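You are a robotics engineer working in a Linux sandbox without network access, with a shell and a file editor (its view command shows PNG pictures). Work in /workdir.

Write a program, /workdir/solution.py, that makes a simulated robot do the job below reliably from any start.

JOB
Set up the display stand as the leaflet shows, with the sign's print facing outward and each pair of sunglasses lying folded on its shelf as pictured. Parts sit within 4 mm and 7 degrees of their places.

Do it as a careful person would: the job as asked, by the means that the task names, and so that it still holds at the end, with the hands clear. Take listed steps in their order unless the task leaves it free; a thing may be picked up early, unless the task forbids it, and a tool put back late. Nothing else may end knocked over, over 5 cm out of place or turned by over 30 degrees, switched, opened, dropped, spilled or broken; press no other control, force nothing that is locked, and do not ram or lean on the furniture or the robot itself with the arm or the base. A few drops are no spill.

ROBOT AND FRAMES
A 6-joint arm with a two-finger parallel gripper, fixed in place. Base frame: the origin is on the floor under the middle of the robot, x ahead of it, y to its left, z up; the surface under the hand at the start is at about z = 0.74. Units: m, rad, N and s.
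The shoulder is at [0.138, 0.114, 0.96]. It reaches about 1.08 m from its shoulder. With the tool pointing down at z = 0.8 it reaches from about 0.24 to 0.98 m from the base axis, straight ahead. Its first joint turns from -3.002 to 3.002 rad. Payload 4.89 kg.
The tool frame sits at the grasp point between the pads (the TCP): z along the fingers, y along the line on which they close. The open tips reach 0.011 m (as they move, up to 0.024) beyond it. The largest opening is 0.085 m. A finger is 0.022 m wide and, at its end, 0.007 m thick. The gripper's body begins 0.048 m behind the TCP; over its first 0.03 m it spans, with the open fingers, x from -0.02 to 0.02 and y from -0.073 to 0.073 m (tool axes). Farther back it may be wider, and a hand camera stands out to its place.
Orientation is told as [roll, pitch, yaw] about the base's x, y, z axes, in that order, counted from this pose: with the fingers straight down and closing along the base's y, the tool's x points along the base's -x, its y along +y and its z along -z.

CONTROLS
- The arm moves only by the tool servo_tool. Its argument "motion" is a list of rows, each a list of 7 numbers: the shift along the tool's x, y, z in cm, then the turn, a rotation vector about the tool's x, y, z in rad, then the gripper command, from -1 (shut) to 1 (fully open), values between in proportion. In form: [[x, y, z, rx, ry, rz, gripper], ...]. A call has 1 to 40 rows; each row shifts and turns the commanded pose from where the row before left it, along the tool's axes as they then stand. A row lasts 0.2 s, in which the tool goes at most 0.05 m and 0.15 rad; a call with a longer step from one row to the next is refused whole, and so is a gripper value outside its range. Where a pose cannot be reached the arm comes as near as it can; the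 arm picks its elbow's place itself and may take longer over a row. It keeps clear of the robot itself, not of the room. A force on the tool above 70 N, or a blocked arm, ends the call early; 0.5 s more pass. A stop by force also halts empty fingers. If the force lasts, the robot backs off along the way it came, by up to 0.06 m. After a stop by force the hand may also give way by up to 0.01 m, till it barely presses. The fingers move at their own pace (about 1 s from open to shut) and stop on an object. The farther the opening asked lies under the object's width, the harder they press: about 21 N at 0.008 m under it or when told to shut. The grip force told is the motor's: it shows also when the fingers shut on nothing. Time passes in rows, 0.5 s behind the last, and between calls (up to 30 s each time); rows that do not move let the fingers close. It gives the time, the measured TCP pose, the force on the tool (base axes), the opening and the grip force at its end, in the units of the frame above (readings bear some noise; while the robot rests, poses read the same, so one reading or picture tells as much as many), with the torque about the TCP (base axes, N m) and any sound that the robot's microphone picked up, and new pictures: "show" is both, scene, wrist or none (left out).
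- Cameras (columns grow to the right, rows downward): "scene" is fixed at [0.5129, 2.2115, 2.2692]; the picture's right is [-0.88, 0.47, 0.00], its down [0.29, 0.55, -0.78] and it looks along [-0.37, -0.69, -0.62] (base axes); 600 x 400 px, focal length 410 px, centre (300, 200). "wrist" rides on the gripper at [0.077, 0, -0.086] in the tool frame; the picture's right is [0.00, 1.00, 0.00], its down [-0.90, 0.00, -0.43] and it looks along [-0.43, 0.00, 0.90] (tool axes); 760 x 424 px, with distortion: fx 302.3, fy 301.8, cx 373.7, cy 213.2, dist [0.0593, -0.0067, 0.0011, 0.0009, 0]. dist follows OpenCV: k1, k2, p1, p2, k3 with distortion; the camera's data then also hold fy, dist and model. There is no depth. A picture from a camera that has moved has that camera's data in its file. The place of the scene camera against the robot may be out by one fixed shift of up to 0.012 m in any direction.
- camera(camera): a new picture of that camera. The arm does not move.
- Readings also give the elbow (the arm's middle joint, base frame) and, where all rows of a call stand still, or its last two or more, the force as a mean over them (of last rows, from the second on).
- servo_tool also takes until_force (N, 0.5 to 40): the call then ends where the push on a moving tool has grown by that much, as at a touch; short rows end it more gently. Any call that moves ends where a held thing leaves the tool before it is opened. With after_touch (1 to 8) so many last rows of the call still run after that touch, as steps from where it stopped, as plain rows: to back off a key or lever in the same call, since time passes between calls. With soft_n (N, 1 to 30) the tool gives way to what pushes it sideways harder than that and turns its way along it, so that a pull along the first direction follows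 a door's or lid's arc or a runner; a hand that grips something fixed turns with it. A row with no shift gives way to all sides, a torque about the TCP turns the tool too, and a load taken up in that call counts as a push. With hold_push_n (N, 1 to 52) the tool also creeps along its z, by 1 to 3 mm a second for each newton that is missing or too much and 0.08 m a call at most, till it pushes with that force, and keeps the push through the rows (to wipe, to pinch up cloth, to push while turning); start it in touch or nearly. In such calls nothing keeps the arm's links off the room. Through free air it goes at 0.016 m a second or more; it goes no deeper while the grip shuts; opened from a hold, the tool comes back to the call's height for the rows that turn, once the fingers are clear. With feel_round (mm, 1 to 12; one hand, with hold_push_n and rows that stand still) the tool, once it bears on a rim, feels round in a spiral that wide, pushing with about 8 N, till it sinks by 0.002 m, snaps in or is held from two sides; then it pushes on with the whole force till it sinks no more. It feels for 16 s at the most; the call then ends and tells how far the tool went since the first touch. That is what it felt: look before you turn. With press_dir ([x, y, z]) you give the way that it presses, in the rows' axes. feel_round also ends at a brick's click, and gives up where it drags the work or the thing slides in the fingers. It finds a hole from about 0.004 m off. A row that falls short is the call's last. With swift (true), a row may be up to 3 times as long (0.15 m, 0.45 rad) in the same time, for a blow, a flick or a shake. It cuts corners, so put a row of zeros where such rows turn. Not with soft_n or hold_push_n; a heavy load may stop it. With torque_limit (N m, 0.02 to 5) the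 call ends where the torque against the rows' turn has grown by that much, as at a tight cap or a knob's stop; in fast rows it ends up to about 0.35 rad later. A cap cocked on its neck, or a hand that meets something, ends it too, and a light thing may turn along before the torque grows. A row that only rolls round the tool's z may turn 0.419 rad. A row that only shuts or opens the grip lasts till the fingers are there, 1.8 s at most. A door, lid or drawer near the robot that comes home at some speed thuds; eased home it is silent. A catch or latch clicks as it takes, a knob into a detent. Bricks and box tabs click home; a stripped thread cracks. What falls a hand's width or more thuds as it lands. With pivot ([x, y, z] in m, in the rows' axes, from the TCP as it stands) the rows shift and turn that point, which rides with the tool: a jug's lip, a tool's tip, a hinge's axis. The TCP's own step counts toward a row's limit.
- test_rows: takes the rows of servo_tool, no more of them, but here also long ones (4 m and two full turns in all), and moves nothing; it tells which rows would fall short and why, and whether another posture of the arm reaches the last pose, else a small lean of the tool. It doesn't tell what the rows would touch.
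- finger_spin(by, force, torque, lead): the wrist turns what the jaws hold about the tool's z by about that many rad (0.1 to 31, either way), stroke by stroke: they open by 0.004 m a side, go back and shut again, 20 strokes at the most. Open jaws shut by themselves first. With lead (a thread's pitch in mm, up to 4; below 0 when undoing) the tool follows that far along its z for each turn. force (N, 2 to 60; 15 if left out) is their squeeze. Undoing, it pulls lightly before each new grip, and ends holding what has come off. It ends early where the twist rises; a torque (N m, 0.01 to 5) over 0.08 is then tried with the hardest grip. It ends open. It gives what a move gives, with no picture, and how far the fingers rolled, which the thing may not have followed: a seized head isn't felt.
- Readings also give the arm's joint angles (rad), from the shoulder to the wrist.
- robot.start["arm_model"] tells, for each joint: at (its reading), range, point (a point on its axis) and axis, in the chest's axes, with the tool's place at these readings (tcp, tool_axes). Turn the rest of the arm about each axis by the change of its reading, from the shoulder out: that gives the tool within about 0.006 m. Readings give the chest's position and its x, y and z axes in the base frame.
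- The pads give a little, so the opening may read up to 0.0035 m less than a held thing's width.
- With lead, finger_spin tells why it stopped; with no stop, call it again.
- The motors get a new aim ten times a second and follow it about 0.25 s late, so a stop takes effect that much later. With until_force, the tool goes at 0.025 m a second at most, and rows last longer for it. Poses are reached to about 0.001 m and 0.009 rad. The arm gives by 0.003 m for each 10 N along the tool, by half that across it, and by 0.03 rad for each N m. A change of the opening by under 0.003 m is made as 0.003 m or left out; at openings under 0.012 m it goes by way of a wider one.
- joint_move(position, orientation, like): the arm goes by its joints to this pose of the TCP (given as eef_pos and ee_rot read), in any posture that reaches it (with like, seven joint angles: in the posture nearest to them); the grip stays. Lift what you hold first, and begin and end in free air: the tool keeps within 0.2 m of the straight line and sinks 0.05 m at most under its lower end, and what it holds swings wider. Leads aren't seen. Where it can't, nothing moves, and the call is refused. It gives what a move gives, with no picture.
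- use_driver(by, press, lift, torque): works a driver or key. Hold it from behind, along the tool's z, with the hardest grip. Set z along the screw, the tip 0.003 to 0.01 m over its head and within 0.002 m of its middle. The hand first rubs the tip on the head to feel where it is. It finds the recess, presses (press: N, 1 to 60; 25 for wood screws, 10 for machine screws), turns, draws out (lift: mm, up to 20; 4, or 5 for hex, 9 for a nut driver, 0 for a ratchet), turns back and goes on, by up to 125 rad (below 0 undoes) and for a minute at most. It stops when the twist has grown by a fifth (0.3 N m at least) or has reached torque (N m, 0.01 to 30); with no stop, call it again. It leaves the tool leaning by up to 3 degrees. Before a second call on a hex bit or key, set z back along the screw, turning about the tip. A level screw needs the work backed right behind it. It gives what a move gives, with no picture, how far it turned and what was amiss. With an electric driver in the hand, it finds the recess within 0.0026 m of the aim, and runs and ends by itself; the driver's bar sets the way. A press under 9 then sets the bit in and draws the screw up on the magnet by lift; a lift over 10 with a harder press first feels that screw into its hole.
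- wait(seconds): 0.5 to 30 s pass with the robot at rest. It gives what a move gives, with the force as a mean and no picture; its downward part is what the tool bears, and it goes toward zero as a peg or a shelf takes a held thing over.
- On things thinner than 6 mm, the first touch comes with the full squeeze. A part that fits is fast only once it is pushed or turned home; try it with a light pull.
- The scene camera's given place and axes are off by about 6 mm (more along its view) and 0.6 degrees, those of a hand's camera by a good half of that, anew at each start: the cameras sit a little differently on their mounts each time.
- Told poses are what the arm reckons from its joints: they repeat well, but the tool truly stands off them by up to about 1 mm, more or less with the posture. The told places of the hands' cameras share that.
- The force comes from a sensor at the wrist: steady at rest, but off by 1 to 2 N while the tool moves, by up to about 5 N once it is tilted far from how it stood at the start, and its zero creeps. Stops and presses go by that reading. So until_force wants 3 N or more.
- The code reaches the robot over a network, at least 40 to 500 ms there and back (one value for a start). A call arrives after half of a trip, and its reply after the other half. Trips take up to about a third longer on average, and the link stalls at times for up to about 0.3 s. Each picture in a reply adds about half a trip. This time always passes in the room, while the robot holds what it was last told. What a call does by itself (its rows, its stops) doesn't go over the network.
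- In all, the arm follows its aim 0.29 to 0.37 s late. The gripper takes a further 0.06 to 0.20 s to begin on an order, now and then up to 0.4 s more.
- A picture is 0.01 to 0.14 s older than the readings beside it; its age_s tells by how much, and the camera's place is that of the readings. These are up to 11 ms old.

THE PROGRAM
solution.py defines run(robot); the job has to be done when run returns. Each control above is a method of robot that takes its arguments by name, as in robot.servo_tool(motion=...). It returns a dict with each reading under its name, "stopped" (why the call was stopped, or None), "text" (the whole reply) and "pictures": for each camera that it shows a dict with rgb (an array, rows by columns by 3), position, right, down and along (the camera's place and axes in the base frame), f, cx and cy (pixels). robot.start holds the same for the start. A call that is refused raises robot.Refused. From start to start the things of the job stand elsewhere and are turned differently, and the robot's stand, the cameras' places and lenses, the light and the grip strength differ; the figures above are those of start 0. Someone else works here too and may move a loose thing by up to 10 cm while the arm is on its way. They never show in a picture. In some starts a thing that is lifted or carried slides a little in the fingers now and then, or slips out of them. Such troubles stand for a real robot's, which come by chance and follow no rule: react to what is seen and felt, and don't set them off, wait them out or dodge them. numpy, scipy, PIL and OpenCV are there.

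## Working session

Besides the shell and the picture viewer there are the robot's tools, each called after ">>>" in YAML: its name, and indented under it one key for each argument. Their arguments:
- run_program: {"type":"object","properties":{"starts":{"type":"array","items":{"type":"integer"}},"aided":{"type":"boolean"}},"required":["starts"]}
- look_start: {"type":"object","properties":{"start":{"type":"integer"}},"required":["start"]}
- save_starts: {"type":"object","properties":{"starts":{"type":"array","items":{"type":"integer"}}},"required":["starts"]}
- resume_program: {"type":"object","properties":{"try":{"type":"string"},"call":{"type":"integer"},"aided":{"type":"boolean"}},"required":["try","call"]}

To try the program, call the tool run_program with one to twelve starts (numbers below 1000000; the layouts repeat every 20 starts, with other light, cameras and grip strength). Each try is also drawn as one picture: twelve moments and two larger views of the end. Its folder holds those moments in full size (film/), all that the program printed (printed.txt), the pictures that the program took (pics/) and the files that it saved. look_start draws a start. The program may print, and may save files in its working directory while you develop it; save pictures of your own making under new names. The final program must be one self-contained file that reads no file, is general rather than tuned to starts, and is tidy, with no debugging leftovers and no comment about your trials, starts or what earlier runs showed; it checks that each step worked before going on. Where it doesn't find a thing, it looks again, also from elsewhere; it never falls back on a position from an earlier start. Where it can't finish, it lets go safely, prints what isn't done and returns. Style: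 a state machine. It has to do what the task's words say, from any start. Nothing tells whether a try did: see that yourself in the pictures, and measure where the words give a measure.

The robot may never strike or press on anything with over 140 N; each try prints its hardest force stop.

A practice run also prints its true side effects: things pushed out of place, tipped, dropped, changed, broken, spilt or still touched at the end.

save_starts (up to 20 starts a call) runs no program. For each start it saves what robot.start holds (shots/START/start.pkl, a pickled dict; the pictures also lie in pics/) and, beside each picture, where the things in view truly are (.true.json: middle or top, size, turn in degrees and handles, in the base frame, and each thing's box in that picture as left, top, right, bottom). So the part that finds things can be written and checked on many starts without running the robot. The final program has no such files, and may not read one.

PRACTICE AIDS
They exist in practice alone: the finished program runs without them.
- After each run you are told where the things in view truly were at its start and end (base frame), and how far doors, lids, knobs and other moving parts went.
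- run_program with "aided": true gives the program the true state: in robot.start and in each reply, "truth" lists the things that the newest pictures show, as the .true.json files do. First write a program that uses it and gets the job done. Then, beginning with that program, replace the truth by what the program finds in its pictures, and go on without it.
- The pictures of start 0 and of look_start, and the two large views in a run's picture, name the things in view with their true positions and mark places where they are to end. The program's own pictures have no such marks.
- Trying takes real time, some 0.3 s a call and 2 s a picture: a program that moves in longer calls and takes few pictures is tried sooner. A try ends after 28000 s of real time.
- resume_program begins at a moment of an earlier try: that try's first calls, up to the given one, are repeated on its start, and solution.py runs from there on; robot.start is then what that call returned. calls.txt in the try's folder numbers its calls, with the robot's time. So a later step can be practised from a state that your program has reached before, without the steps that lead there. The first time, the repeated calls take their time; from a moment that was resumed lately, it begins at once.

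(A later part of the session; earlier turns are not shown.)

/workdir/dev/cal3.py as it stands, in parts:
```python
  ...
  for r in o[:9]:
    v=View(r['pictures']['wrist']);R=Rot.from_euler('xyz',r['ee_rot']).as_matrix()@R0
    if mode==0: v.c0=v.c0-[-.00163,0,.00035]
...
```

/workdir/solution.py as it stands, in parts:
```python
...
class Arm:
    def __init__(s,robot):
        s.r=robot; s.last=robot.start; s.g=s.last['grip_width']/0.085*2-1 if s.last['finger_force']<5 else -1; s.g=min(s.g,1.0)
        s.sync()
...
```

View /workdir/dev/a.png

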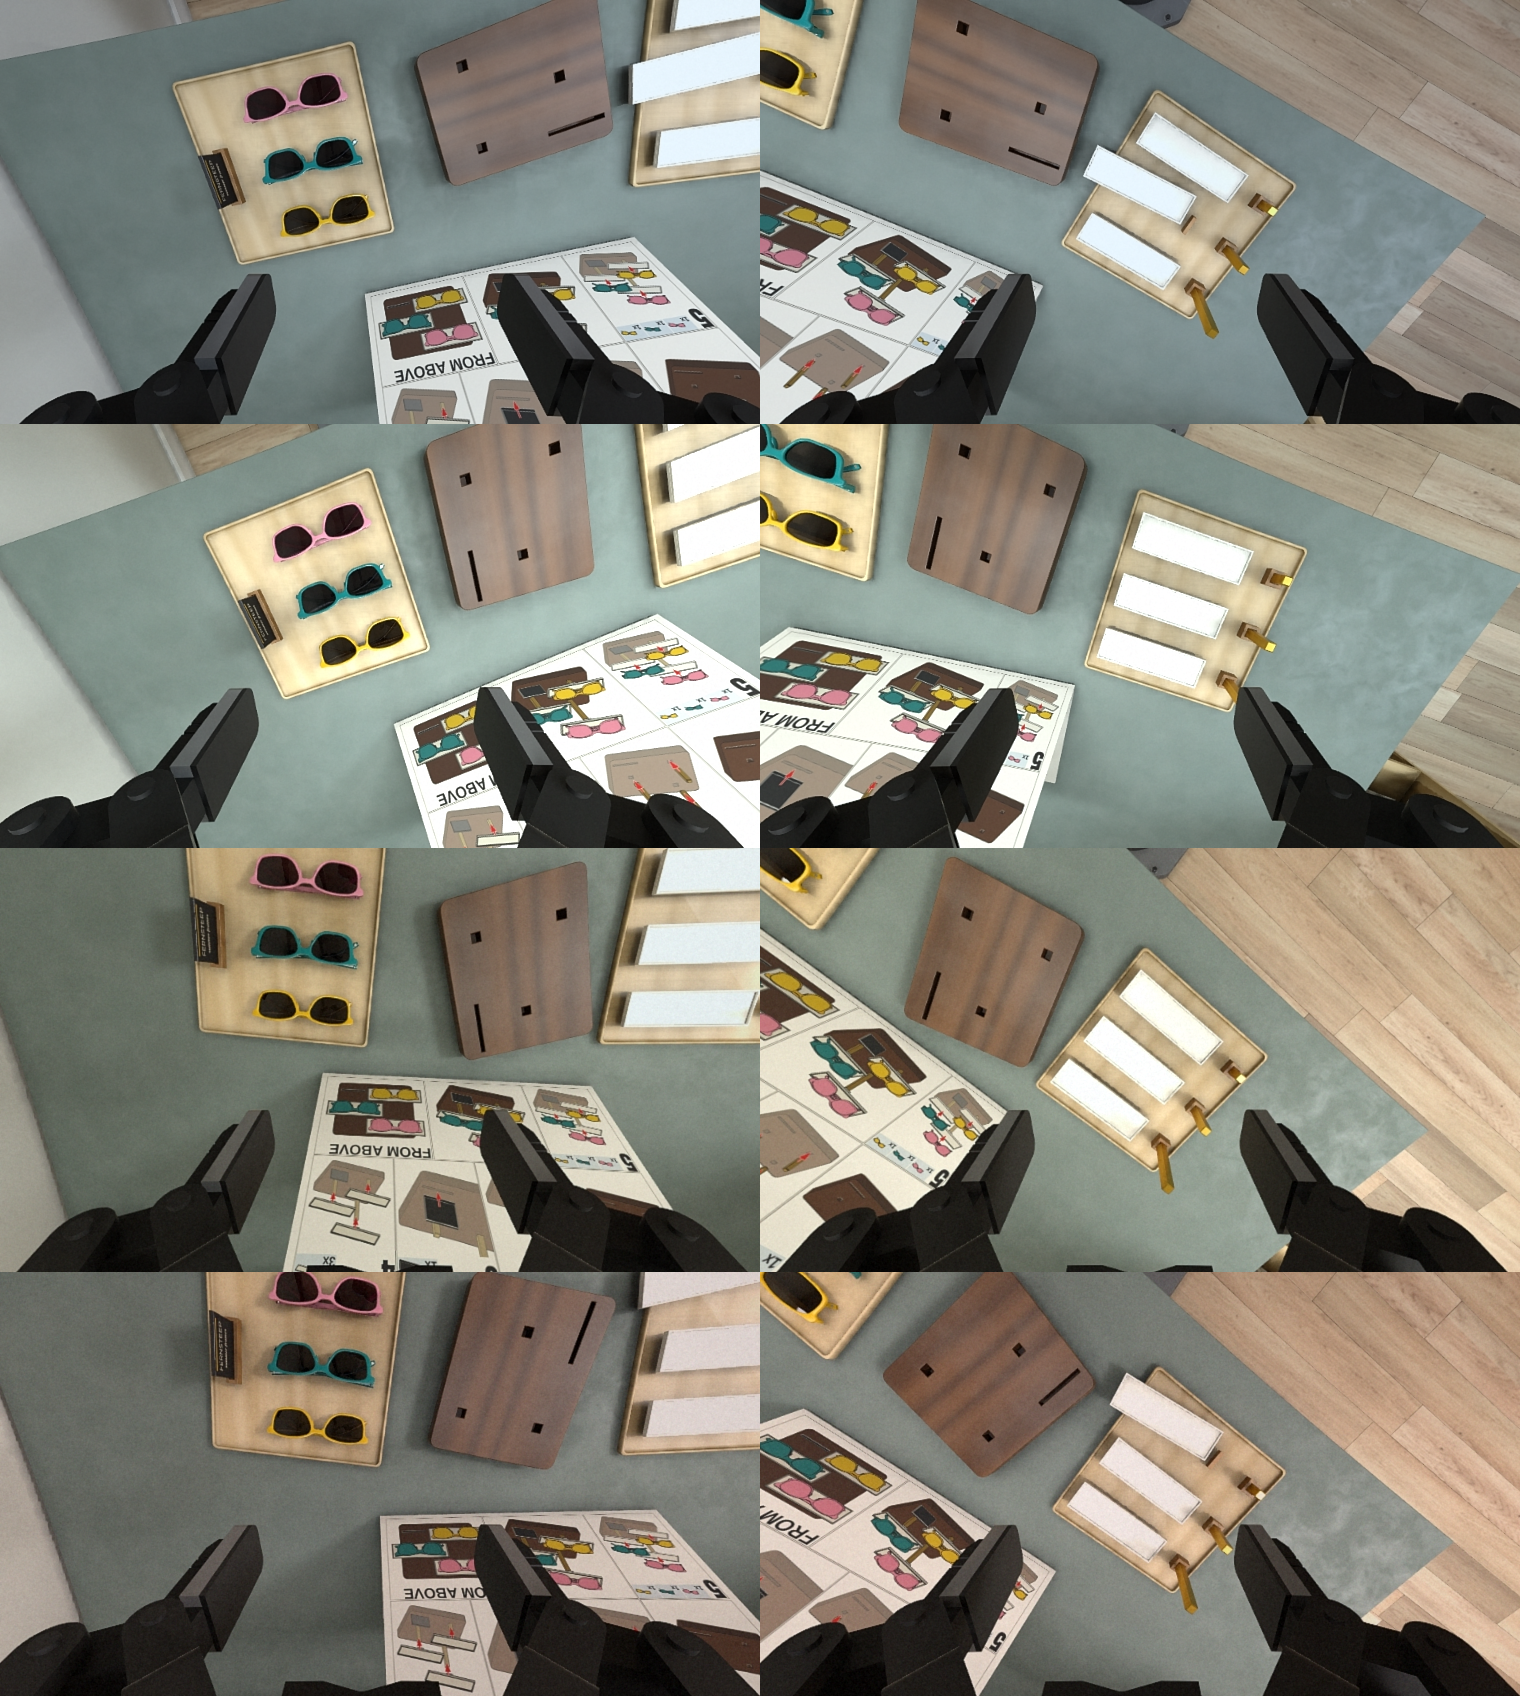

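```bash
cd /workdir; mkdir -p src
cat > dev/build.sh <<'E'
#!/bin/sh
# usage: build.sh [extra dev file]
cd /workdir
python3 - "$@" <<'P'
import glob,sys
txt='\n\n'.join(open(f).read().rstrip('\n')+'\n' for f in sorted(glob.glob('src/*.py')))
open('dev/sol.py','w').write(txt)
open('solution.py','w').write(txt+''.join('\n\n'+open(f).read() for f in sys.argv[1:]))
P
E
chmod +x dev/build.sh
cat > src/a_geometry.py <<'E'
"""Sets up the sunglasses display stand as its leaflet shows."""
import cv2
import numpy as np
from scipy.optimize import least_squares
from scipy.spatial.transform import Rotation

MM = 0.001
DEG = np.pi / 180
UP = np.array([0.0, 0.0, 1.0])


# ---------------------------------------------------------------- geometry

def turn(x=0.0, y=0.0, z=0.0):
    """Rotation matrix of a rotation vector."""
    return Rotation.from_rotvec([x, y, z]).as_matrix()


def rotvec(rot):
    return Rotation.from_matrix(rot).as_rotvec()


def frame(pos=(0, 0, 0), rot=None):
    pose = np.eye(4)
    pose[:3, 3] = pos
    if rot is not None:
        pose[:3, :3] = rot
    return pose


def inverse(pose):
    return frame(-pose[:3, :3].T @ pose[:3, 3], pose[:3, :3].T)


def carry(pose, points):
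    """Points of a frame, seen from outside it."""
    return np.asarray(points, float) @ pose[:3, :3].T + pose[:3, 3]


def shifted(pose, by):
    return frame(pose[:3, 3] + by, pose[:3, :3])


def wrap(angle):
    return (angle + np.pi) % (2 * np.pi) - np.pi


def unit(vectors):
    return vectors / np.maximum(np.linalg.norm(vectors, axis=-1, keepdims=True), 1e-12)


def heading(vector):
    return np.arctan2(vector[1], vector[0])


def gap(a, b):
    """Distance and angle between two poses."""
    return np.linalg.norm(a[:3, 3] - b[:3, 3]), np.linalg.norm(rotvec(a[:3, :3].T @ b[:3, :3]))


def ramp(values, low, high):
    return np.clip((values - low) / (high - low), 0, 1)


class Box:
    """A block between two corners, given in the axes of a pose."""

    def __init__(self, low, high, pose=None):
        self.low, self.high = np.minimum(low, high).astype(float), np.maximum(low, high).astype(float)
        self.pose = np.eye(4) if pose is None else pose

    def at(self, pose):
        return Box(self.low, self.high, pose @ self.pose)

    def grown(self, by):
        return Box(self.low - by, self.high + by, self.pose)

    def corners(self):
        picks = np.array([[i & 1, i >> 1 & 1, i >> 2] for i in range(8)])
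        return carry(self.pose, self.low + picks * (self.high - self.low))

    def skin(self, step):
        """Points on the faces."""
        counts = np.ceil((self.high - self.low) / step).astype(int) + 1
        index = np.indices(counts).reshape(3, -1).T
        index = index[((index == 0) | (index == counts - 1)).any(1)]
        return carry(self.pose, self.low + index / (counts - 1) * (self.high - self.low))

    def distance(self, points):
        """Distance of points from the block, below zero inside it."""
        local = carry(inverse(self.pose), points)
        out = np.maximum(self.low - local, local - self.high)
        return np.linalg.norm(np.maximum(out, 0), axis=-1) + np.minimum(out.max(-1), 0)

    def hides(self, eye, points):
        """Whether the block stands between the eye and each point."""
        back = inverse(self.pose)
        start = carry(back, eye)
        way = carry(back, points) - start
        way[np.abs(way) < 1e-9] = 1e-9
        a, b = (self.low - start) / way, (self.high - start) / way
        enter, leave = np.minimum(a, b).max(-1), np.maximum(a, b).min(-1)
        return (enter < leave) & (enter < 1) & (leave > 0)


def block(x, y, z):
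    """A box from its three spans in millimetres."""
    low, high = np.array([x, y, z], float).T * MM
    return Box(low, high)


# ---------------------------------------------------------------- the hand

MAX_OPENING = 0.085
FINGERS_DOWN = np.diag([-1.0, 1.0, -1.0])
CAMERA_MOUNT = frame([0.0768, 0, -0.086], turn(y=-25.43 * DEG) @ turn(z=np.pi / 2))


def tool_pose(reply):
    return frame(reply["eef_pos"], Rotation.from_euler("xyz", reply["ee_rot"]).as_matrix() @ FINGERS_DOWN)


def tip_reach(opening):
    """How far the fingertips stand beyond the tool's frame; the fingers swing on links."""
    return np.sqrt(0.05715 ** 2 - (opening / 2 - 0.0054) ** 2) - 0.0325


def finger_boxes(opening):
    """Pads, finger backs and links, in the tool's frame."""
    tip, pad = tip_reach(opening) / MM, opening / 2 / MM
    boxes = []
    for side in (1, -1):
        boxes += [block((-11, 11), (side * pad, side * (pad + 8)), (tip - 38, tip)),
                  block((-8, 8), (side * pad, side * (pad + 15)), (tip - 38, tip - 7)),
                  block((-15, 15), (side * (pad + 1), side * (pad + 24)), (tip - 52, tip - 30)),
                  block((-20, 20), (side * 4, side * max(pad + 28, 48)), (-48, tip - 42))]
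    return boxes


PALM_BOXES = [block((-20, 20), (-73, 73), (-78, -48)), block((-42, 42), (-73, 73), (-150, -78))]
CAMERA_BOX = block((40, 105), (-50, 50), (-135, -70))
E
cat > src/b_vision.py <<'E'
# ---------------------------------------------------------------- pictures

class Camera:
    """What is learnt about the hand's camera: its seat on the hand and its colour cast."""

    def __init__(self):
        self.mount = CAMERA_MOUNT
        self.cast = np.zeros(2)

    def balance(self, views):
        """Takes the table top, the commonest near-grey that is not warm, as neutral."""
        tint = np.concatenate([view.tint()[::4, ::4][view.img[::4, ::4].min(2) > 60] for view in views])
        counts, edges = np.histogramdd(tint, bins=40, range=[(-0.3, 0.1), (-0.25, 0.2)])
        peak = np.unravel_index(cv2.GaussianBlur(counts, (0, 0), 1.5).argmax(), counts.shape)
        self.cast = np.array([(edge[i] + edge[i + 1]) / 2 for edge, i in zip(edges, peak)])
        for view in views:
            view.cues.clear()


class View:
    """A picture of the hand's camera with the pose that it was taken from."""

    def __init__(self, camera, reply):
        picture = reply["pictures"]["wrist"]
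        self.camera = camera
        self.tool = tool_pose(reply)
        self.img = cv2.GaussianBlur(np.asarray(picture["rgb"], np.float32), (0, 0), 0.7)
        self.focal = np.array([picture["f"], picture.get("fy", picture["f"])])
        self.centre = np.array([picture["cx"], picture["cy"]])
        self.dist = np.array(picture.get("dist", np.zeros(5)), float)
        self.size = np.array(self.img.shape[1::-1])
        self.opening = min(reply["grip_width"], MAX_OPENING)
        self.hand = [box.at(self.tool) for box in finger_boxes(self.opening) + PALM_BOXES[:1]]
        self.cues = {}

    @property
    def eye(self):
        return carry(self.tool, self.camera.mount[:3, 3])

    def project(self, points, mount=None):
        local = carry(inverse(self.tool @ (self.camera.mount if mount is None else mount)), points)
        depth = np.maximum(local[..., 2], 1e-3)
        x, y = np.clip(local[..., 0] / depth, -2, 2), np.clip(local[..., 1] / depth, -2, 2)
        k1, k2, p1, p2, k3 = self.dist
        r2 = x * x + y * y
        gain = 1 + r2 * (k1 + r2 * (k2 + r2 * k3))
        bent = [x * gain + 2 * p1 * x * y + p2 * (r2 + 2 * x * x), y * gain + p1 * (r2 + 2 * y * y) + 2 * p2 * x * y]
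        return np.stack(bent, -1) * self.focal + self.centre

    def sees(self, points, blocks=()):
        """Whether each point lies in the picture and behind neither the hand nor one of the blocks."""
        pixels = self.project(points)
        seen = ((pixels > 4) & (pixels < self.size - 5)).all(-1)
        for box in [box.grown(0.7 * MM) for box in self.hand] + list(blocks):
            seen &= ~box.hides(self.eye, points)
        return seen

    @staticmethod
    def sample(image, pixels):
        pixels = pixels.astype(np.float32)
        return cv2.remap(image, pixels[..., 0], pixels[..., 1], cv2.INTER_LINEAR)

    def tint(self):
        logs = np.log(self.img + 6)
        return logs[..., [0, 2]] - logs[..., 1:2]

    def cue(self, name):
        """How much each pixel looks like the named stuff, from 0 to 1; "not ..." gives the rest."""
        if name.startswith("not "):
            return 1 - self.cue(name[4:])
        if not self.cues:
            self._find_cues()
        return self.cues[name]

    def _find_cues(self):
        red, blue = np.moveaxis(self.tint() - self.camera.cast, 2, 0)
        grey = self.img.mean(2)
        table = (np.abs(red) < 0.04) & (np.abs(blue) < 0.06) & (grey > 60) & (grey < 200)
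        light = grey / (np.median(grey[table]) if table.mean() > 0.03 else 125)
        brightest = self.img.max(2) / (np.median(grey[table]) if table.mean() > 0.03 else 125)
        free = np.ones(grey.shape, np.uint8)
        for box in self.hand:
            outline = self.project(box.grown(1.5 * MM).skin(0.02)).astype(np.int32)
            cv2.fillConvexPoly(free, cv2.convexHull(outline), 0)
        cues = {
            "free": free,
            "dark": ramp(brightest, 0.62, 0.42),
            "white": ramp(light, 1.1, 1.3) * ramp(blue, -0.2, -0.1),
            "walnut": ramp(red, 0.12, 0.2) * ramp(light, 1.25, 1.05) * ramp(blue, -0.8, -0.6),
            "yellow": ramp(blue, -0.55, -0.85) * ramp(red, 0.0, 0.1),
            "pink": ramp(red, 0.2, 0.32) * ramp(blue + 0.2 * red, 0.05, 0.15) * ramp(brightest, 0.6, 0.8),
            "teal": ramp(red, -0.2, -0.45),
        }
        self.cues = {name: cue.astype(np.float32) for name, cue in cues.items()}


# ---------------------------------------------------------------- fitting outlines

class Edges:
    """Points on a thing's edges, each with the edge's way, the faces that meet there and its contrast.

    Shade is 1 where the thing is the brighter side, -1 where it is the darker, 0 where it may be either.
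    An outline edge counts only where the thing ends against the background.
    """

    FIELDS = ("points", "ways", "faces", "others", "shades", "outline")

    def __init__(self, points, ways, faces, others, shades=0, outline=False):
        self.points = np.asarray(points, float)
        self.ways, self.faces, self.others = (
            np.broadcast_to(np.asarray(v, float), self.points.shape) for v in (ways, faces, others))
        self.shades, self.outline = (np.broadcast_to(v, len(self.points)) for v in (shades, outline))

    def __add__(self, other):
        return Edges(*(np.concatenate([getattr(self, f), getattr(other, f)]) for f in self.FIELDS))

    def only(self, keep):
        return Edges(*(getattr(self, f)[keep] for f in self.FIELDS))


class Trace:
    """The contrast that one view shows across each visible edge point of a posed thing."""

    STEP = 0.5

    def __init__(self, view, edges, pose, blocks, reach):
        rot = pose[:3, :3]
        points = carry(pose, edges.points)
        sight = unit(view.eye - points)
        first, second = ((sight * (normals @ rot.T)).sum(1) for normals in (edges.faces, edges.others))
        keep = np.where(edges.outline, first * second < 0, first > 0.1)
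        keep &= np.abs((sight * (edges.ways @ rot.T)).sum(1)) < 0.985
        self.in_front = int(keep.sum())
        keep[keep] = view.sees(points[keep], blocks)
        self.view, self.edges, self.points = view, edges.only(keep), points[keep]
        self.count = len(self.points)
        if not self.count:
            return
        self.pixels = view.project(self.points)
        along = unit(view.project(self.points + self.edges.ways @ rot.T * 1e-4) - self.pixels)
        outward = np.where(self.edges.outline[:, None], self.edges.faces + self.edges.others, self.edges.others)
        outward = view.project(self.points + outward @ rot.T * 1e-4) - self.pixels
        self.across = along[:, ::-1] * [1, -1]
        self.across *= np.where((self.across * outward).sum(1) < 0, -1, 1)[:, None]
        self._read(along, reach)

    def _read(self, along, reach):
        steps = np.arange(-reach - 1, reach + 1.01, self.STEP)
        line = self.pixels[:, None] + steps[:, None] * self.across[:, None]
        colour = np.mean([self.view.sample(self.view.img, line + k * along[:, None]) for k in (-1.5, 0, 1.5)], 0)
        drop = colour[:, :-2] - colour[:, 2:]
        size = np.linalg.norm(drop, axis=2) / np.sqrt(3)
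        wrong = self.edges.shades[:, None] * drop.sum(2) < 0
        size = np.where(wrong, 0, size)
        strongest = cv2.dilate(size, np.ones((1, 13), np.uint8))
        self.steps = steps[1:-1]
        self.contrast = ramp(size, 1.5, 9) * (size / (strongest + 1e-6)) ** 2
        before, after = np.roll(size, 1, 1), np.roll(size, -1, 1)
        peaks = (size > before) & (size >= after)
        peaks[:, [0, -1]] = False
        self.peak_weight = self.contrast * peaks
        self.peak_at = self.steps + self.STEP * peaks * (after - before) / (2 * (2 * size - before - after) + 1e-9)

    def slopes(self, moves):
        """Pixels across each edge for each of the given moves of the points."""
        return np.stack([((self.view.project(self.points + move * 1e-4) - self.pixels) * self.across).sum(1)
                         for move in moves], 1) / 1e-4

    def match(self, expected, width):
        """The offset of the likeliest edge near each expected offset, and how far to trust it."""
        odds = self.peak_weight * np.exp(-0.5 * ((self.peak_at - expected[:, None]) / width) ** 2)
        total = odds.sum(1)
        return (odds * self.peak_at).sum(1) / (total + 1e-9), total / (total + 0.25)

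    def hits(self):
        return (self.peak_weight * (np.abs(self.peak_at) < 1.2)).max(1) > 0.3


class Fit:
    """A pose with the share of its edges that the pictures confirm, and the share that they show."""

    def __init__(self, pose, quality=0.0, shown=0.0, spread=None):
        self.pose, self.quality, self.shown, self.spread = pose, quality, shown, spread


def best_shift(traces, slopes, rng):
    """Searches the moves, in units of their leeway, for the one that lays most edges on contrast."""
    contrast = np.concatenate([trace.contrast for trace in traces]).astype(np.float32)
    steps, rows = traces[0].steps, np.arange(len(contrast))
    mean, spread = np.zeros(slopes.shape[1]), np.eye(slopes.shape[1])
    for blur in (4, 3, 2, 1.5, 1):
        smooth = cv2.GaussianBlur(contrast, (25, 1), blur)
        tries = rng.multivariate_normal(mean, spread, 500)
        tries[0] = mean
        index = np.clip(np.rint((tries @ slopes.T - steps[0]) / Trace.STEP), 0, len(steps) - 1).astype(int)
        scores = smooth[rows, index].mean(1) * np.exp(-0.015 * (tries ** 2).sum(1))
        elite = tries[np.argsort(-scores)[:20]]
        mean = elite[:5].mean(0)
        spread = np.atleast_2d(np.cov(elite.T)) * 1.5 + 1e-4 * np.eye(len(mean))
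    return mean


def fit_pose(edges, pose, views, leeway, blocks=(), axes=np.eye(3), about=None):
    """Moves a pose, within a leeway (three shifts, three turns, in the given axes), onto the pictures' edges."""
    leeway = np.asarray(leeway, float)
    free = np.nonzero(leeway)[0]
    about = pose[:3, 3] if about is None else about
    rng = np.random.default_rng(0)
    state, spread = np.zeros(len(free)), np.zeros(6)

    def posed():
        step = np.zeros(6)
        step[free] = state * leeway[free]
        return frame(about + axes @ step[:3], turn(*axes @ step[3:])) @ frame(-about) @ pose

    def read(reach):
        traces = [Trace(view, edges, posed(), blocks, reach) for view in views]
        return [trace for trace in traces if trace.count], max(trace.count / max(trace.in_front, 1) for trace in traces)

    for widths, reach in (((), 30), ((2, 1.5, 1, 1), 8), ((1, 0.8, 0.7, 0.7), 5)):
        traces, _ = read(reach)
        if sum(trace.count for trace in traces) < 12:
            return Fit(pose)
        slopes = [trace.slopes([axes[:, i] if i < 3 else np.cross(axes[:, i - 3], trace.points - about)
                                for i in free]) * leeway[free] for trace in traces]
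        every = np.concatenate(slopes)
        step = np.zeros(len(free)) if widths else best_shift(traces, every, rng)
        for width in widths:
            found, trust = np.concatenate([trace.match(s @ step, width) for trace, s in zip(traces, slopes)], 1)
            weighted = every.T * trust * min(1, 40 / len(every))
            stiffness = weighted @ every / 0.25 + np.eye(len(free))
            step = np.linalg.solve(stiffness, weighted @ found / 0.25 - state)
            spread[free] = np.sqrt(np.diag(np.linalg.inv(stiffness))) * leeway[free]
        state = state + step
    traces, shown = read(5)
    if not traces:
        return Fit(pose)
    return Fit(posed(), np.concatenate([trace.hits() for trace in traces]).mean(), shown, spread)


def calibrate(camera, edges, views, poses):
    """Finds the camera's seat from views of one level thing, each with its own fit; gives the thing's Fit."""
    start, first = camera.mount, poses[0]
    state = np.zeros(10)
    doubt = np.repeat([8 * MM, 0.8 * DEG], 3)

    def unpack(x):
        return start @ frame(x[:3], turn(*x[3:6])), frame(first[:3, 3] + x[6:9], turn(z=x[9]) @ first[:3, :3])

    for width in (1.5, 1.5, 1, 0.7):
        traces = [trace for trace in (Trace(v, edges, p, (), 6) for v, p in zip(views, poses)) if trace.count]
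        matches = [trace.match(np.zeros(trace.count), width) for trace in traces]

        def misses(x):
            mount, pose = unpack(x)
            return np.concatenate([x[:6] / doubt] + [
                np.sqrt(trust) * (((t.view.project(carry(pose, t.edges.points), mount) - t.pixels) * t.across).sum(1)
                                  - found) for t, (found, trust) in zip(traces, matches)])

        state = least_squares(misses, state, x_scale=1e-3, loss="soft_l1").x
        camera.mount, pose = unpack(state)
        poses = [pose] * len(views)
    traces = [Trace(view, edges, pose, (), 5) for view in views]
    return Fit(pose, min(trace.hits().mean() for trace in traces if trace.count), 1.0)


# ---------------------------------------------------------------- searching for things

class Chart:
    """A patch of the room seen from above: the views' cues, laid onto level planes."""

    def __init__(self, views, middle, radius, cell):
        self.views, self.cell = views, cell
        self.pad = int(0.17 / cell)
        self.size = 2 * int(radius / cell) + 1
        steps = (np.arange(self.size + 2 * self.pad) - self.size // 2 - self.pad) * cell
        self.xs, self.ys = middle[0] + steps, middle[1] + steps
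        self.pixels, self.layers = {}, {}

    def layer(self, cue, level):
        """The mean cue on the plane at so many cells' height, and where any view shows that plane."""
        if level not in self.pixels:
            x, y = np.meshgrid(self.xs[::4], self.ys[::4], indexing="ij")
            plane = np.stack([x, y, np.full_like(x, level * self.cell)], -1)
            index = np.stack(np.meshgrid(*[np.arange(len(self.xs)) / 4] * 2), -1)
            maps = [View.sample(view.project(plane).astype(np.float32), index) for view in self.views]
            self.pixels[level] = [(m, View.sample(view.cue("free"), m)) for view, m in zip(self.views, maps)]
        if (cue, level) not in self.layers:
            maps = self.pixels[level]
            total = sum(View.sample(view.cue(cue), m) * free for view, (m, free) in zip(self.views, maps))
            seen = sum(free for _, free in maps)
            self.layers[cue, level] = (total + 0.004) / (seen + 0.01)
        return self.layers[cue, level]

    def score(self, marks, pose):
        """For each cell, how well a thing of this height and turn would suit the cues there."""
        result = np.ones((self.size, self.size), np.float32)
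        for cue, points in marks:
            total = np.zeros_like(result)
            spots = carry(pose, points) / self.cell
            for (i, j), level in zip(np.rint(spots[:, :2]).astype(int) + self.pad, np.rint(spots[:, 2] / 2) * 2):
                total += self.layer(cue, level)[i:i + self.size, j:j + self.size]
            result *= total / len(points)
        return result ** (1 / len(marks))

    def search(self, marks, rests, count):
        """The best few places for a thing that lies in one of the given rests: [(score, pose)]."""
        best, which = np.zeros((self.size, self.size), np.float32), np.zeros((self.size, self.size), int)
        for number, rest in enumerate(rests):
            score = self.score(marks, rest)
            which[score > best] = number
            best = np.maximum(best, score)
        found, apart = [], int(0.015 / self.cell)
        for _ in range(count):
            i, j = np.unravel_index(best.argmax(), best.shape)
            place = [self.xs[i + self.pad], self.ys[j + self.pad], 0]
            found.append((float(best[i, j]), shifted(rests[which[i, j]], place)))
            best[max(i - apart, 0):i + apart + 1, max(j - apart, 0):j + apart + 1] = 0
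        return found
E
cat > dev/t_cues.py <<'E'
import pickle,sys
from sol import *
rows=[]
for s,idx in ((8,(2,12)),(15,(4,11)),(12,(2,19)),(4,(4,17))):
    o,T=pickle.load(open(f'runs/009_start{s}/out.pkl','rb'))
    cam=Camera();V=[View(cam,r) for r in o];cam.balance(V[:6]);print(s,cam.cast)
    row=[]
    for i in idx:
        v=V[i];im=np.zeros(v.img.shape)+[0,70,0]
        for n,c in dict(walnut=(140,70,30),dark=(0,0,0),white=(255,255,255),yellow=(255,220,0),pink=(255,100,200),teal=(0,220,220)).items():
            w=v.cue(n)[...,None];im=im*(1-w)+w*np.array(c)
        im[v.cue('free')==0]=im[v.cue('free')==0]*.5+[0,0,110]
        row.append(im)
    rows.append(np.hstack(row))
cv2.imwrite('dev/a.png',np.vstack(rows)[...,::-1].astype('uint8'))
print(CAMERA_MOUNT.round(4))
E
dev/build.sh; python3 dev/t_cues.py
```

```text
8 [-0.115    -0.008125]
15 [-0.115    -0.041875]
12 [-0.075    -0.098125]
4 [-0.025    -0.053125]
[[ 0.     -0.9031 -0.4294  0.0768]
 [ 1.      0.      0.      0.    ]
 [ 0.     -0.4294  0.9031 -0.086 ]
 [ 0.      0.      0.      1.    ]]
```

View /workdir/dev/a.png

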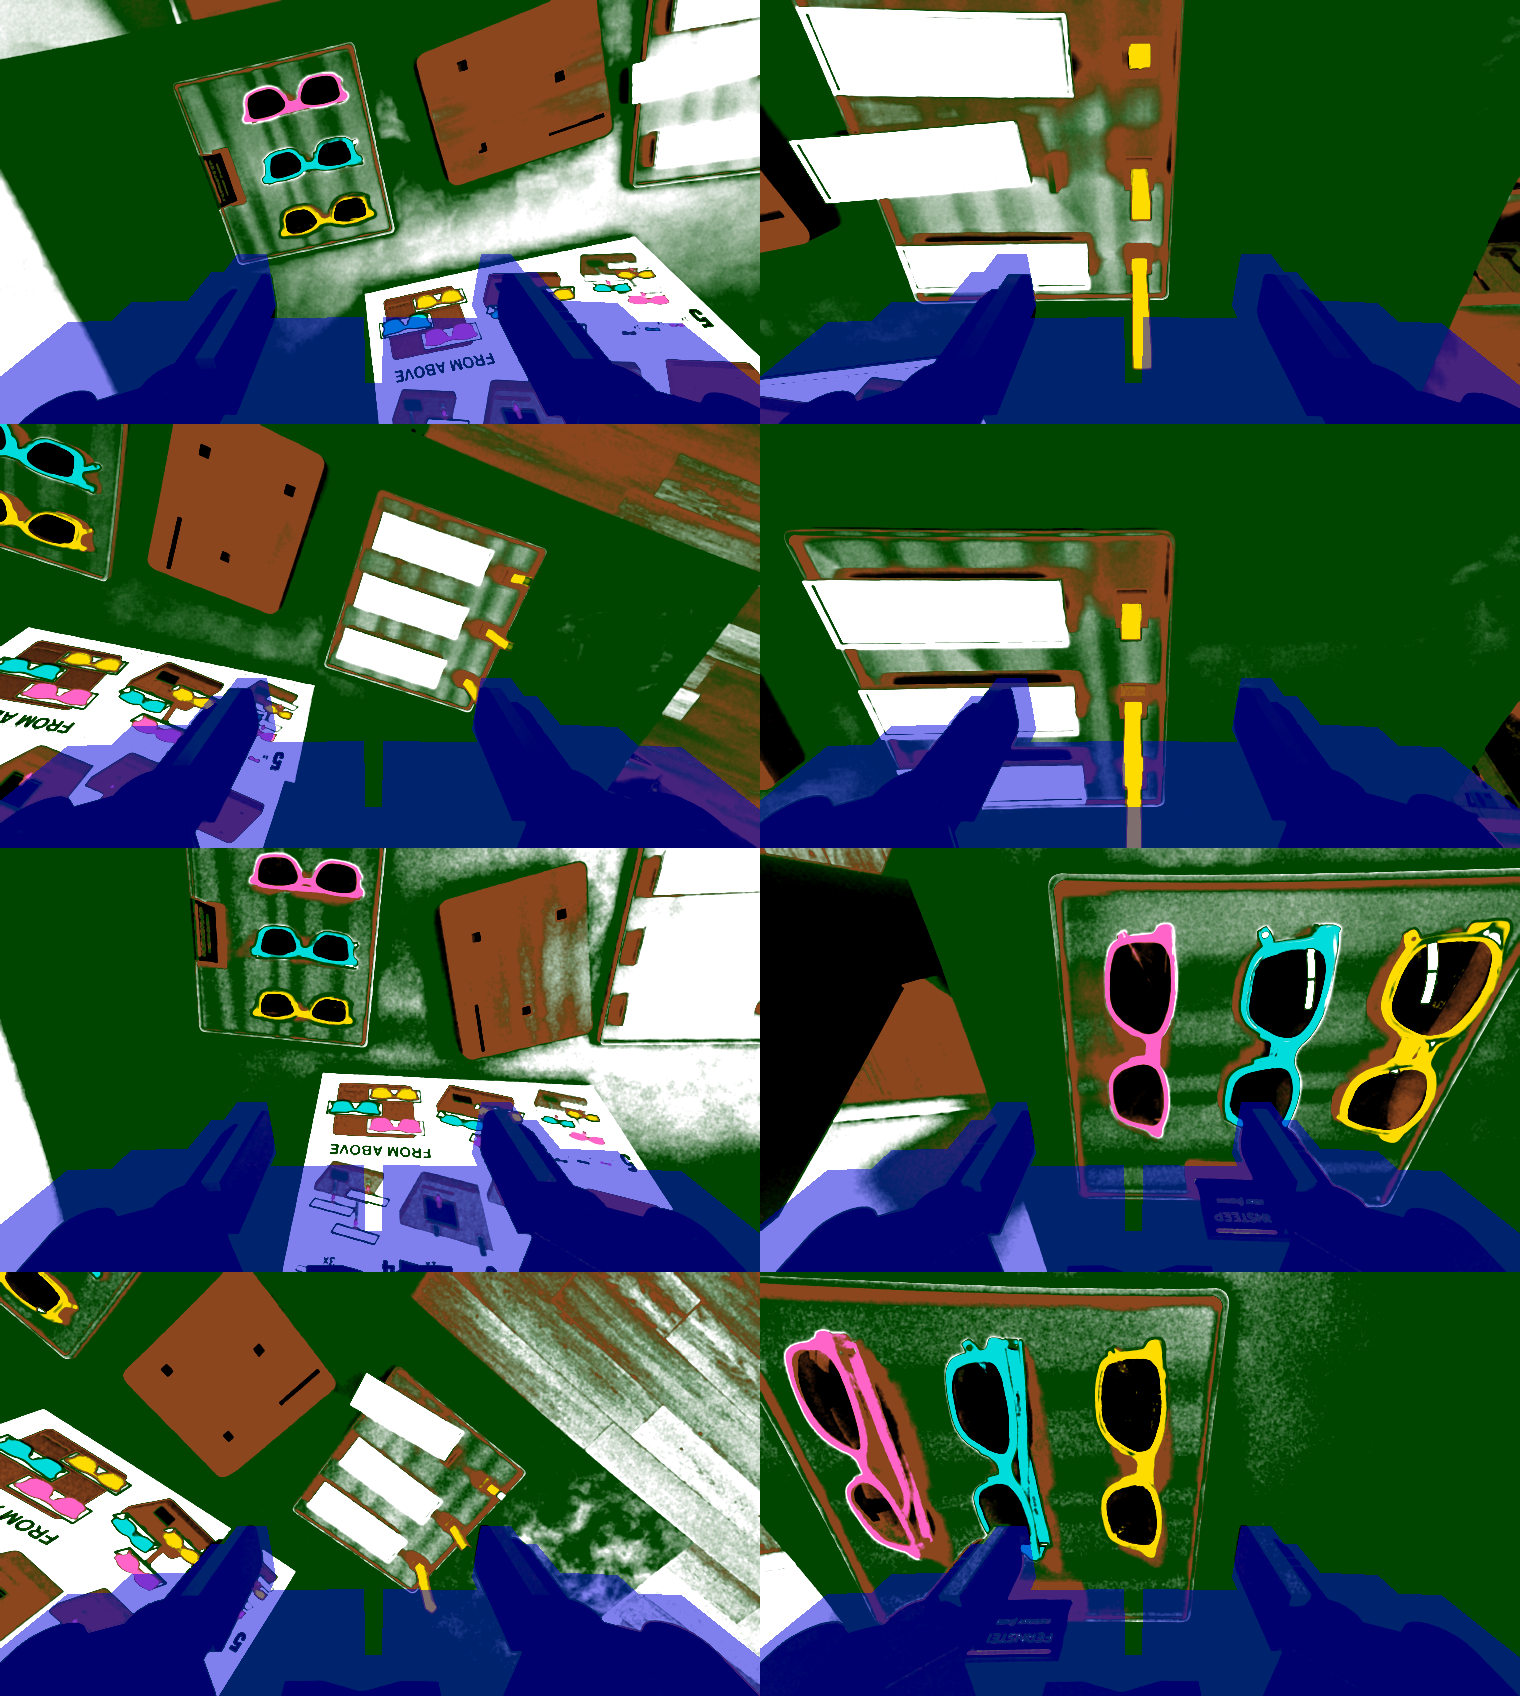

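```bash
cd /workdir; cat > dev/data.py <<'E'
import pickle,sys
from sol import *
STARTS=(8,15,12,4,103,122,139,153)
def load(s):
    o,T=pickle.load(open(f'/workdir/runs/009_start{s}/out.pkl','rb'))
    cam=Camera();V=[View(cam,r) for r in o];cam.balance(V[:6])
    return o,T,cam,V
def tpose(t): return frame(t['centre'],turn(z=t['yaw']*DEG))
E
cat > dev/t_stat.py <<'E'
from data import *
np.set_printoptions(suppress=True,precision=2,linewidth=150)
acc={}
rng=np.random.default_rng(0)
for s in STARTS:
    o,T,cam,V=load(s)
    B=tpose(T['walnut display base']);S=[tpose(t) for k,t in T.items() if 'shelf' in k];tr=tpose(T['sample tray'])
    def area(P,x,y,z): return carry(P,np.c_[rng.uniform(*x,200),rng.uniform(*y,200),np.full(200,z)])
    pts=dict(base=area(B,(-.1,.1),(-.08,.08),.014),shelf=np.vstack([area(P,(-.07,.07),(-.016,.016),.008) for P in S]),
      tray=np.vstack([area(tr,(.07,.11),(-.12,-.06),-.004),area(tr,(.07,.11),(.06,.12),-.004)]),
      table=carry(B,np.c_[np.cos(np.arange(200))*.147,np.sin(np.arange(200))*.147,np.full(200,-.014)]),
      sign=carry(tpose(T['black name sign']),np.c_[rng.uniform(-.03,.03,200),np.zeros(200),rng.uniform(-.01,.028,200)]),
      post=np.vstack([carry(tpose(t),np.c_[np.zeros((60,2)),rng.uniform(.022-t['size'][2]/2,t['size'][2]/2-.003,60)]) for k,t in T.items() if 'brass' in k]),
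      lens=np.vstack([area(tpose(t),(.025,.048),(-.01,.01),.006) for k,t in T.items() if k.endswith('glasses')]))
    for v in V:
        t=v.tint()-cam.cast;grey=v.img.mean(2)
        table=(np.abs(t[...,0])<.04)&(np.abs(t[...,1])<.06)&(grey>60)&(grey<200)
        ref=np.percentile(grey[table],70)
        F=np.dstack([t,t[...,0]-t[...,1],grey/ref,v.img.max(2)/ref]).astype('f')
        for k,P in pts.items():
            px=v.project(P);ok=(px>5).all(1)&(px[:,0]<755)&(px[:,1]<245)
            if ok.sum()>20:
                px=px[ok].astype(int);acc.setdefault(k,[]).append(np.median(F[px[:,1],px[:,0]],0))
for k,a in acc.items():
    print(k,len(a));print(np.percentile(a,[0,5,50,95,100],axis=0).T)
E
python3 dev/t_stat.py
```

```text
base 87
[[ 0.19  0.22  0.26  0.33  0.35]
 [-0.19 -0.15 -0.08 -0.04  0.  ]
 [ 0.19  0.26  0.34  0.48  0.54]
 [ 0.52  0.65  0.75  0.95  1.21]
 [ 0.68  0.79  0.92  1.16  1.36]]
tray 44
[[ 0.12  0.15  0.2   0.22  0.22]
 [-0.23 -0.22 -0.18 -0.15 -0.14]
 [ 0.27  0.31  0.37  0.43  0.45]
 [ 1.03  1.26  1.35  1.55  1.57]
 [ 1.21  1.45  1.62  1.85  1.93]]
table 108
[[-0.01 -0.01  0.    0.01  0.22]
 [-0.22 -0.01  0.    0.01  0.01]
 [-0.02 -0.01 -0.    0.01  0.44]
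 [ 0.51  0.85  0.95  1.11  1.25]
 [ 0.6   0.88  1.01  1.17  1.31]]
sign 34
[[ 0.11  0.11  0.16  0.35  0.42]
 [-0.38 -0.29 -0.07  0.02  0.04]
 [ 0.08  0.1   0.22  0.64  0.82]
 [ 0.15  0.21  0.42  0.83  0.94]
 [ 0.17  0.27  0.49  0.88  1.04]]
lens 69
[[ 0.14  0.17  0.25  0.37  0.61]
 [-0.14 -0.12 -0.04  0.06  0.1 ]
 [ 0.21  0.25  0.33  0.55  0.62]
 [ 0.15  0.17  0.23  0.31  0.39]
 [ 0.21  0.23  0.3   0.37  0.54]]
shelf 109
[[-0.01 -0.    0.06  0.11  0.12]
 [-0.    0.01  0.04  0.1   0.14]
 [-0.16 -0.08  0.04  0.08  0.11]
 [ 1.29  1.43  1.7   2.03  2.13]
 [ 1.38  1.47  1.74  2.13  2.25]]
post 45
[[ 0.05  0.17  0.36  0.42  0.5 ]
 [-1.46 -1.24 -0.95 -0.32 -0.22]
 [ 0.45  0.47  1.29  1.69  1.89]
 [ 0.46  0.56  0.69  1.22  1.36]
 [ 0.77  0.86  1.07  1.54  1.57]]
```

```bash
cd /workdir && ls -R src dev | head -80 && cat dev/build.sh
```

```text
dev:
a.png
b.png
build.sh
c.png
cal1.py
cal2.py
cal3.py
cal4.py
cam.py
data.py
lay.py
leaf.py
leaf_rect.png
lib0.py
m5.npy
m5b.npy
m5c.npy
m_scene.png
m_wrist0.png
m_wrist10.png
p1.py
p2.py
p3.py
p4.py
p5.py
p6.py
sol.py
t_cues.py
t_stat.py

src:
a_geometry.py
b_vision.py
#!/bin/sh
# usage: build.sh [extra dev file]
cd /workdir
python3 - "$@" <<'P'
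import glob,sys
txt='\n\n'.join(open(f).read().rstrip('\n')+'\n' for f in sorted(glob.glob('src/*.py')))
open('dev/sol.py','w').write(txt)
open('solution.py','w').write(txt+''.join('\n\n'+open(f).read() for f in sys.argv[1:]))
P
```

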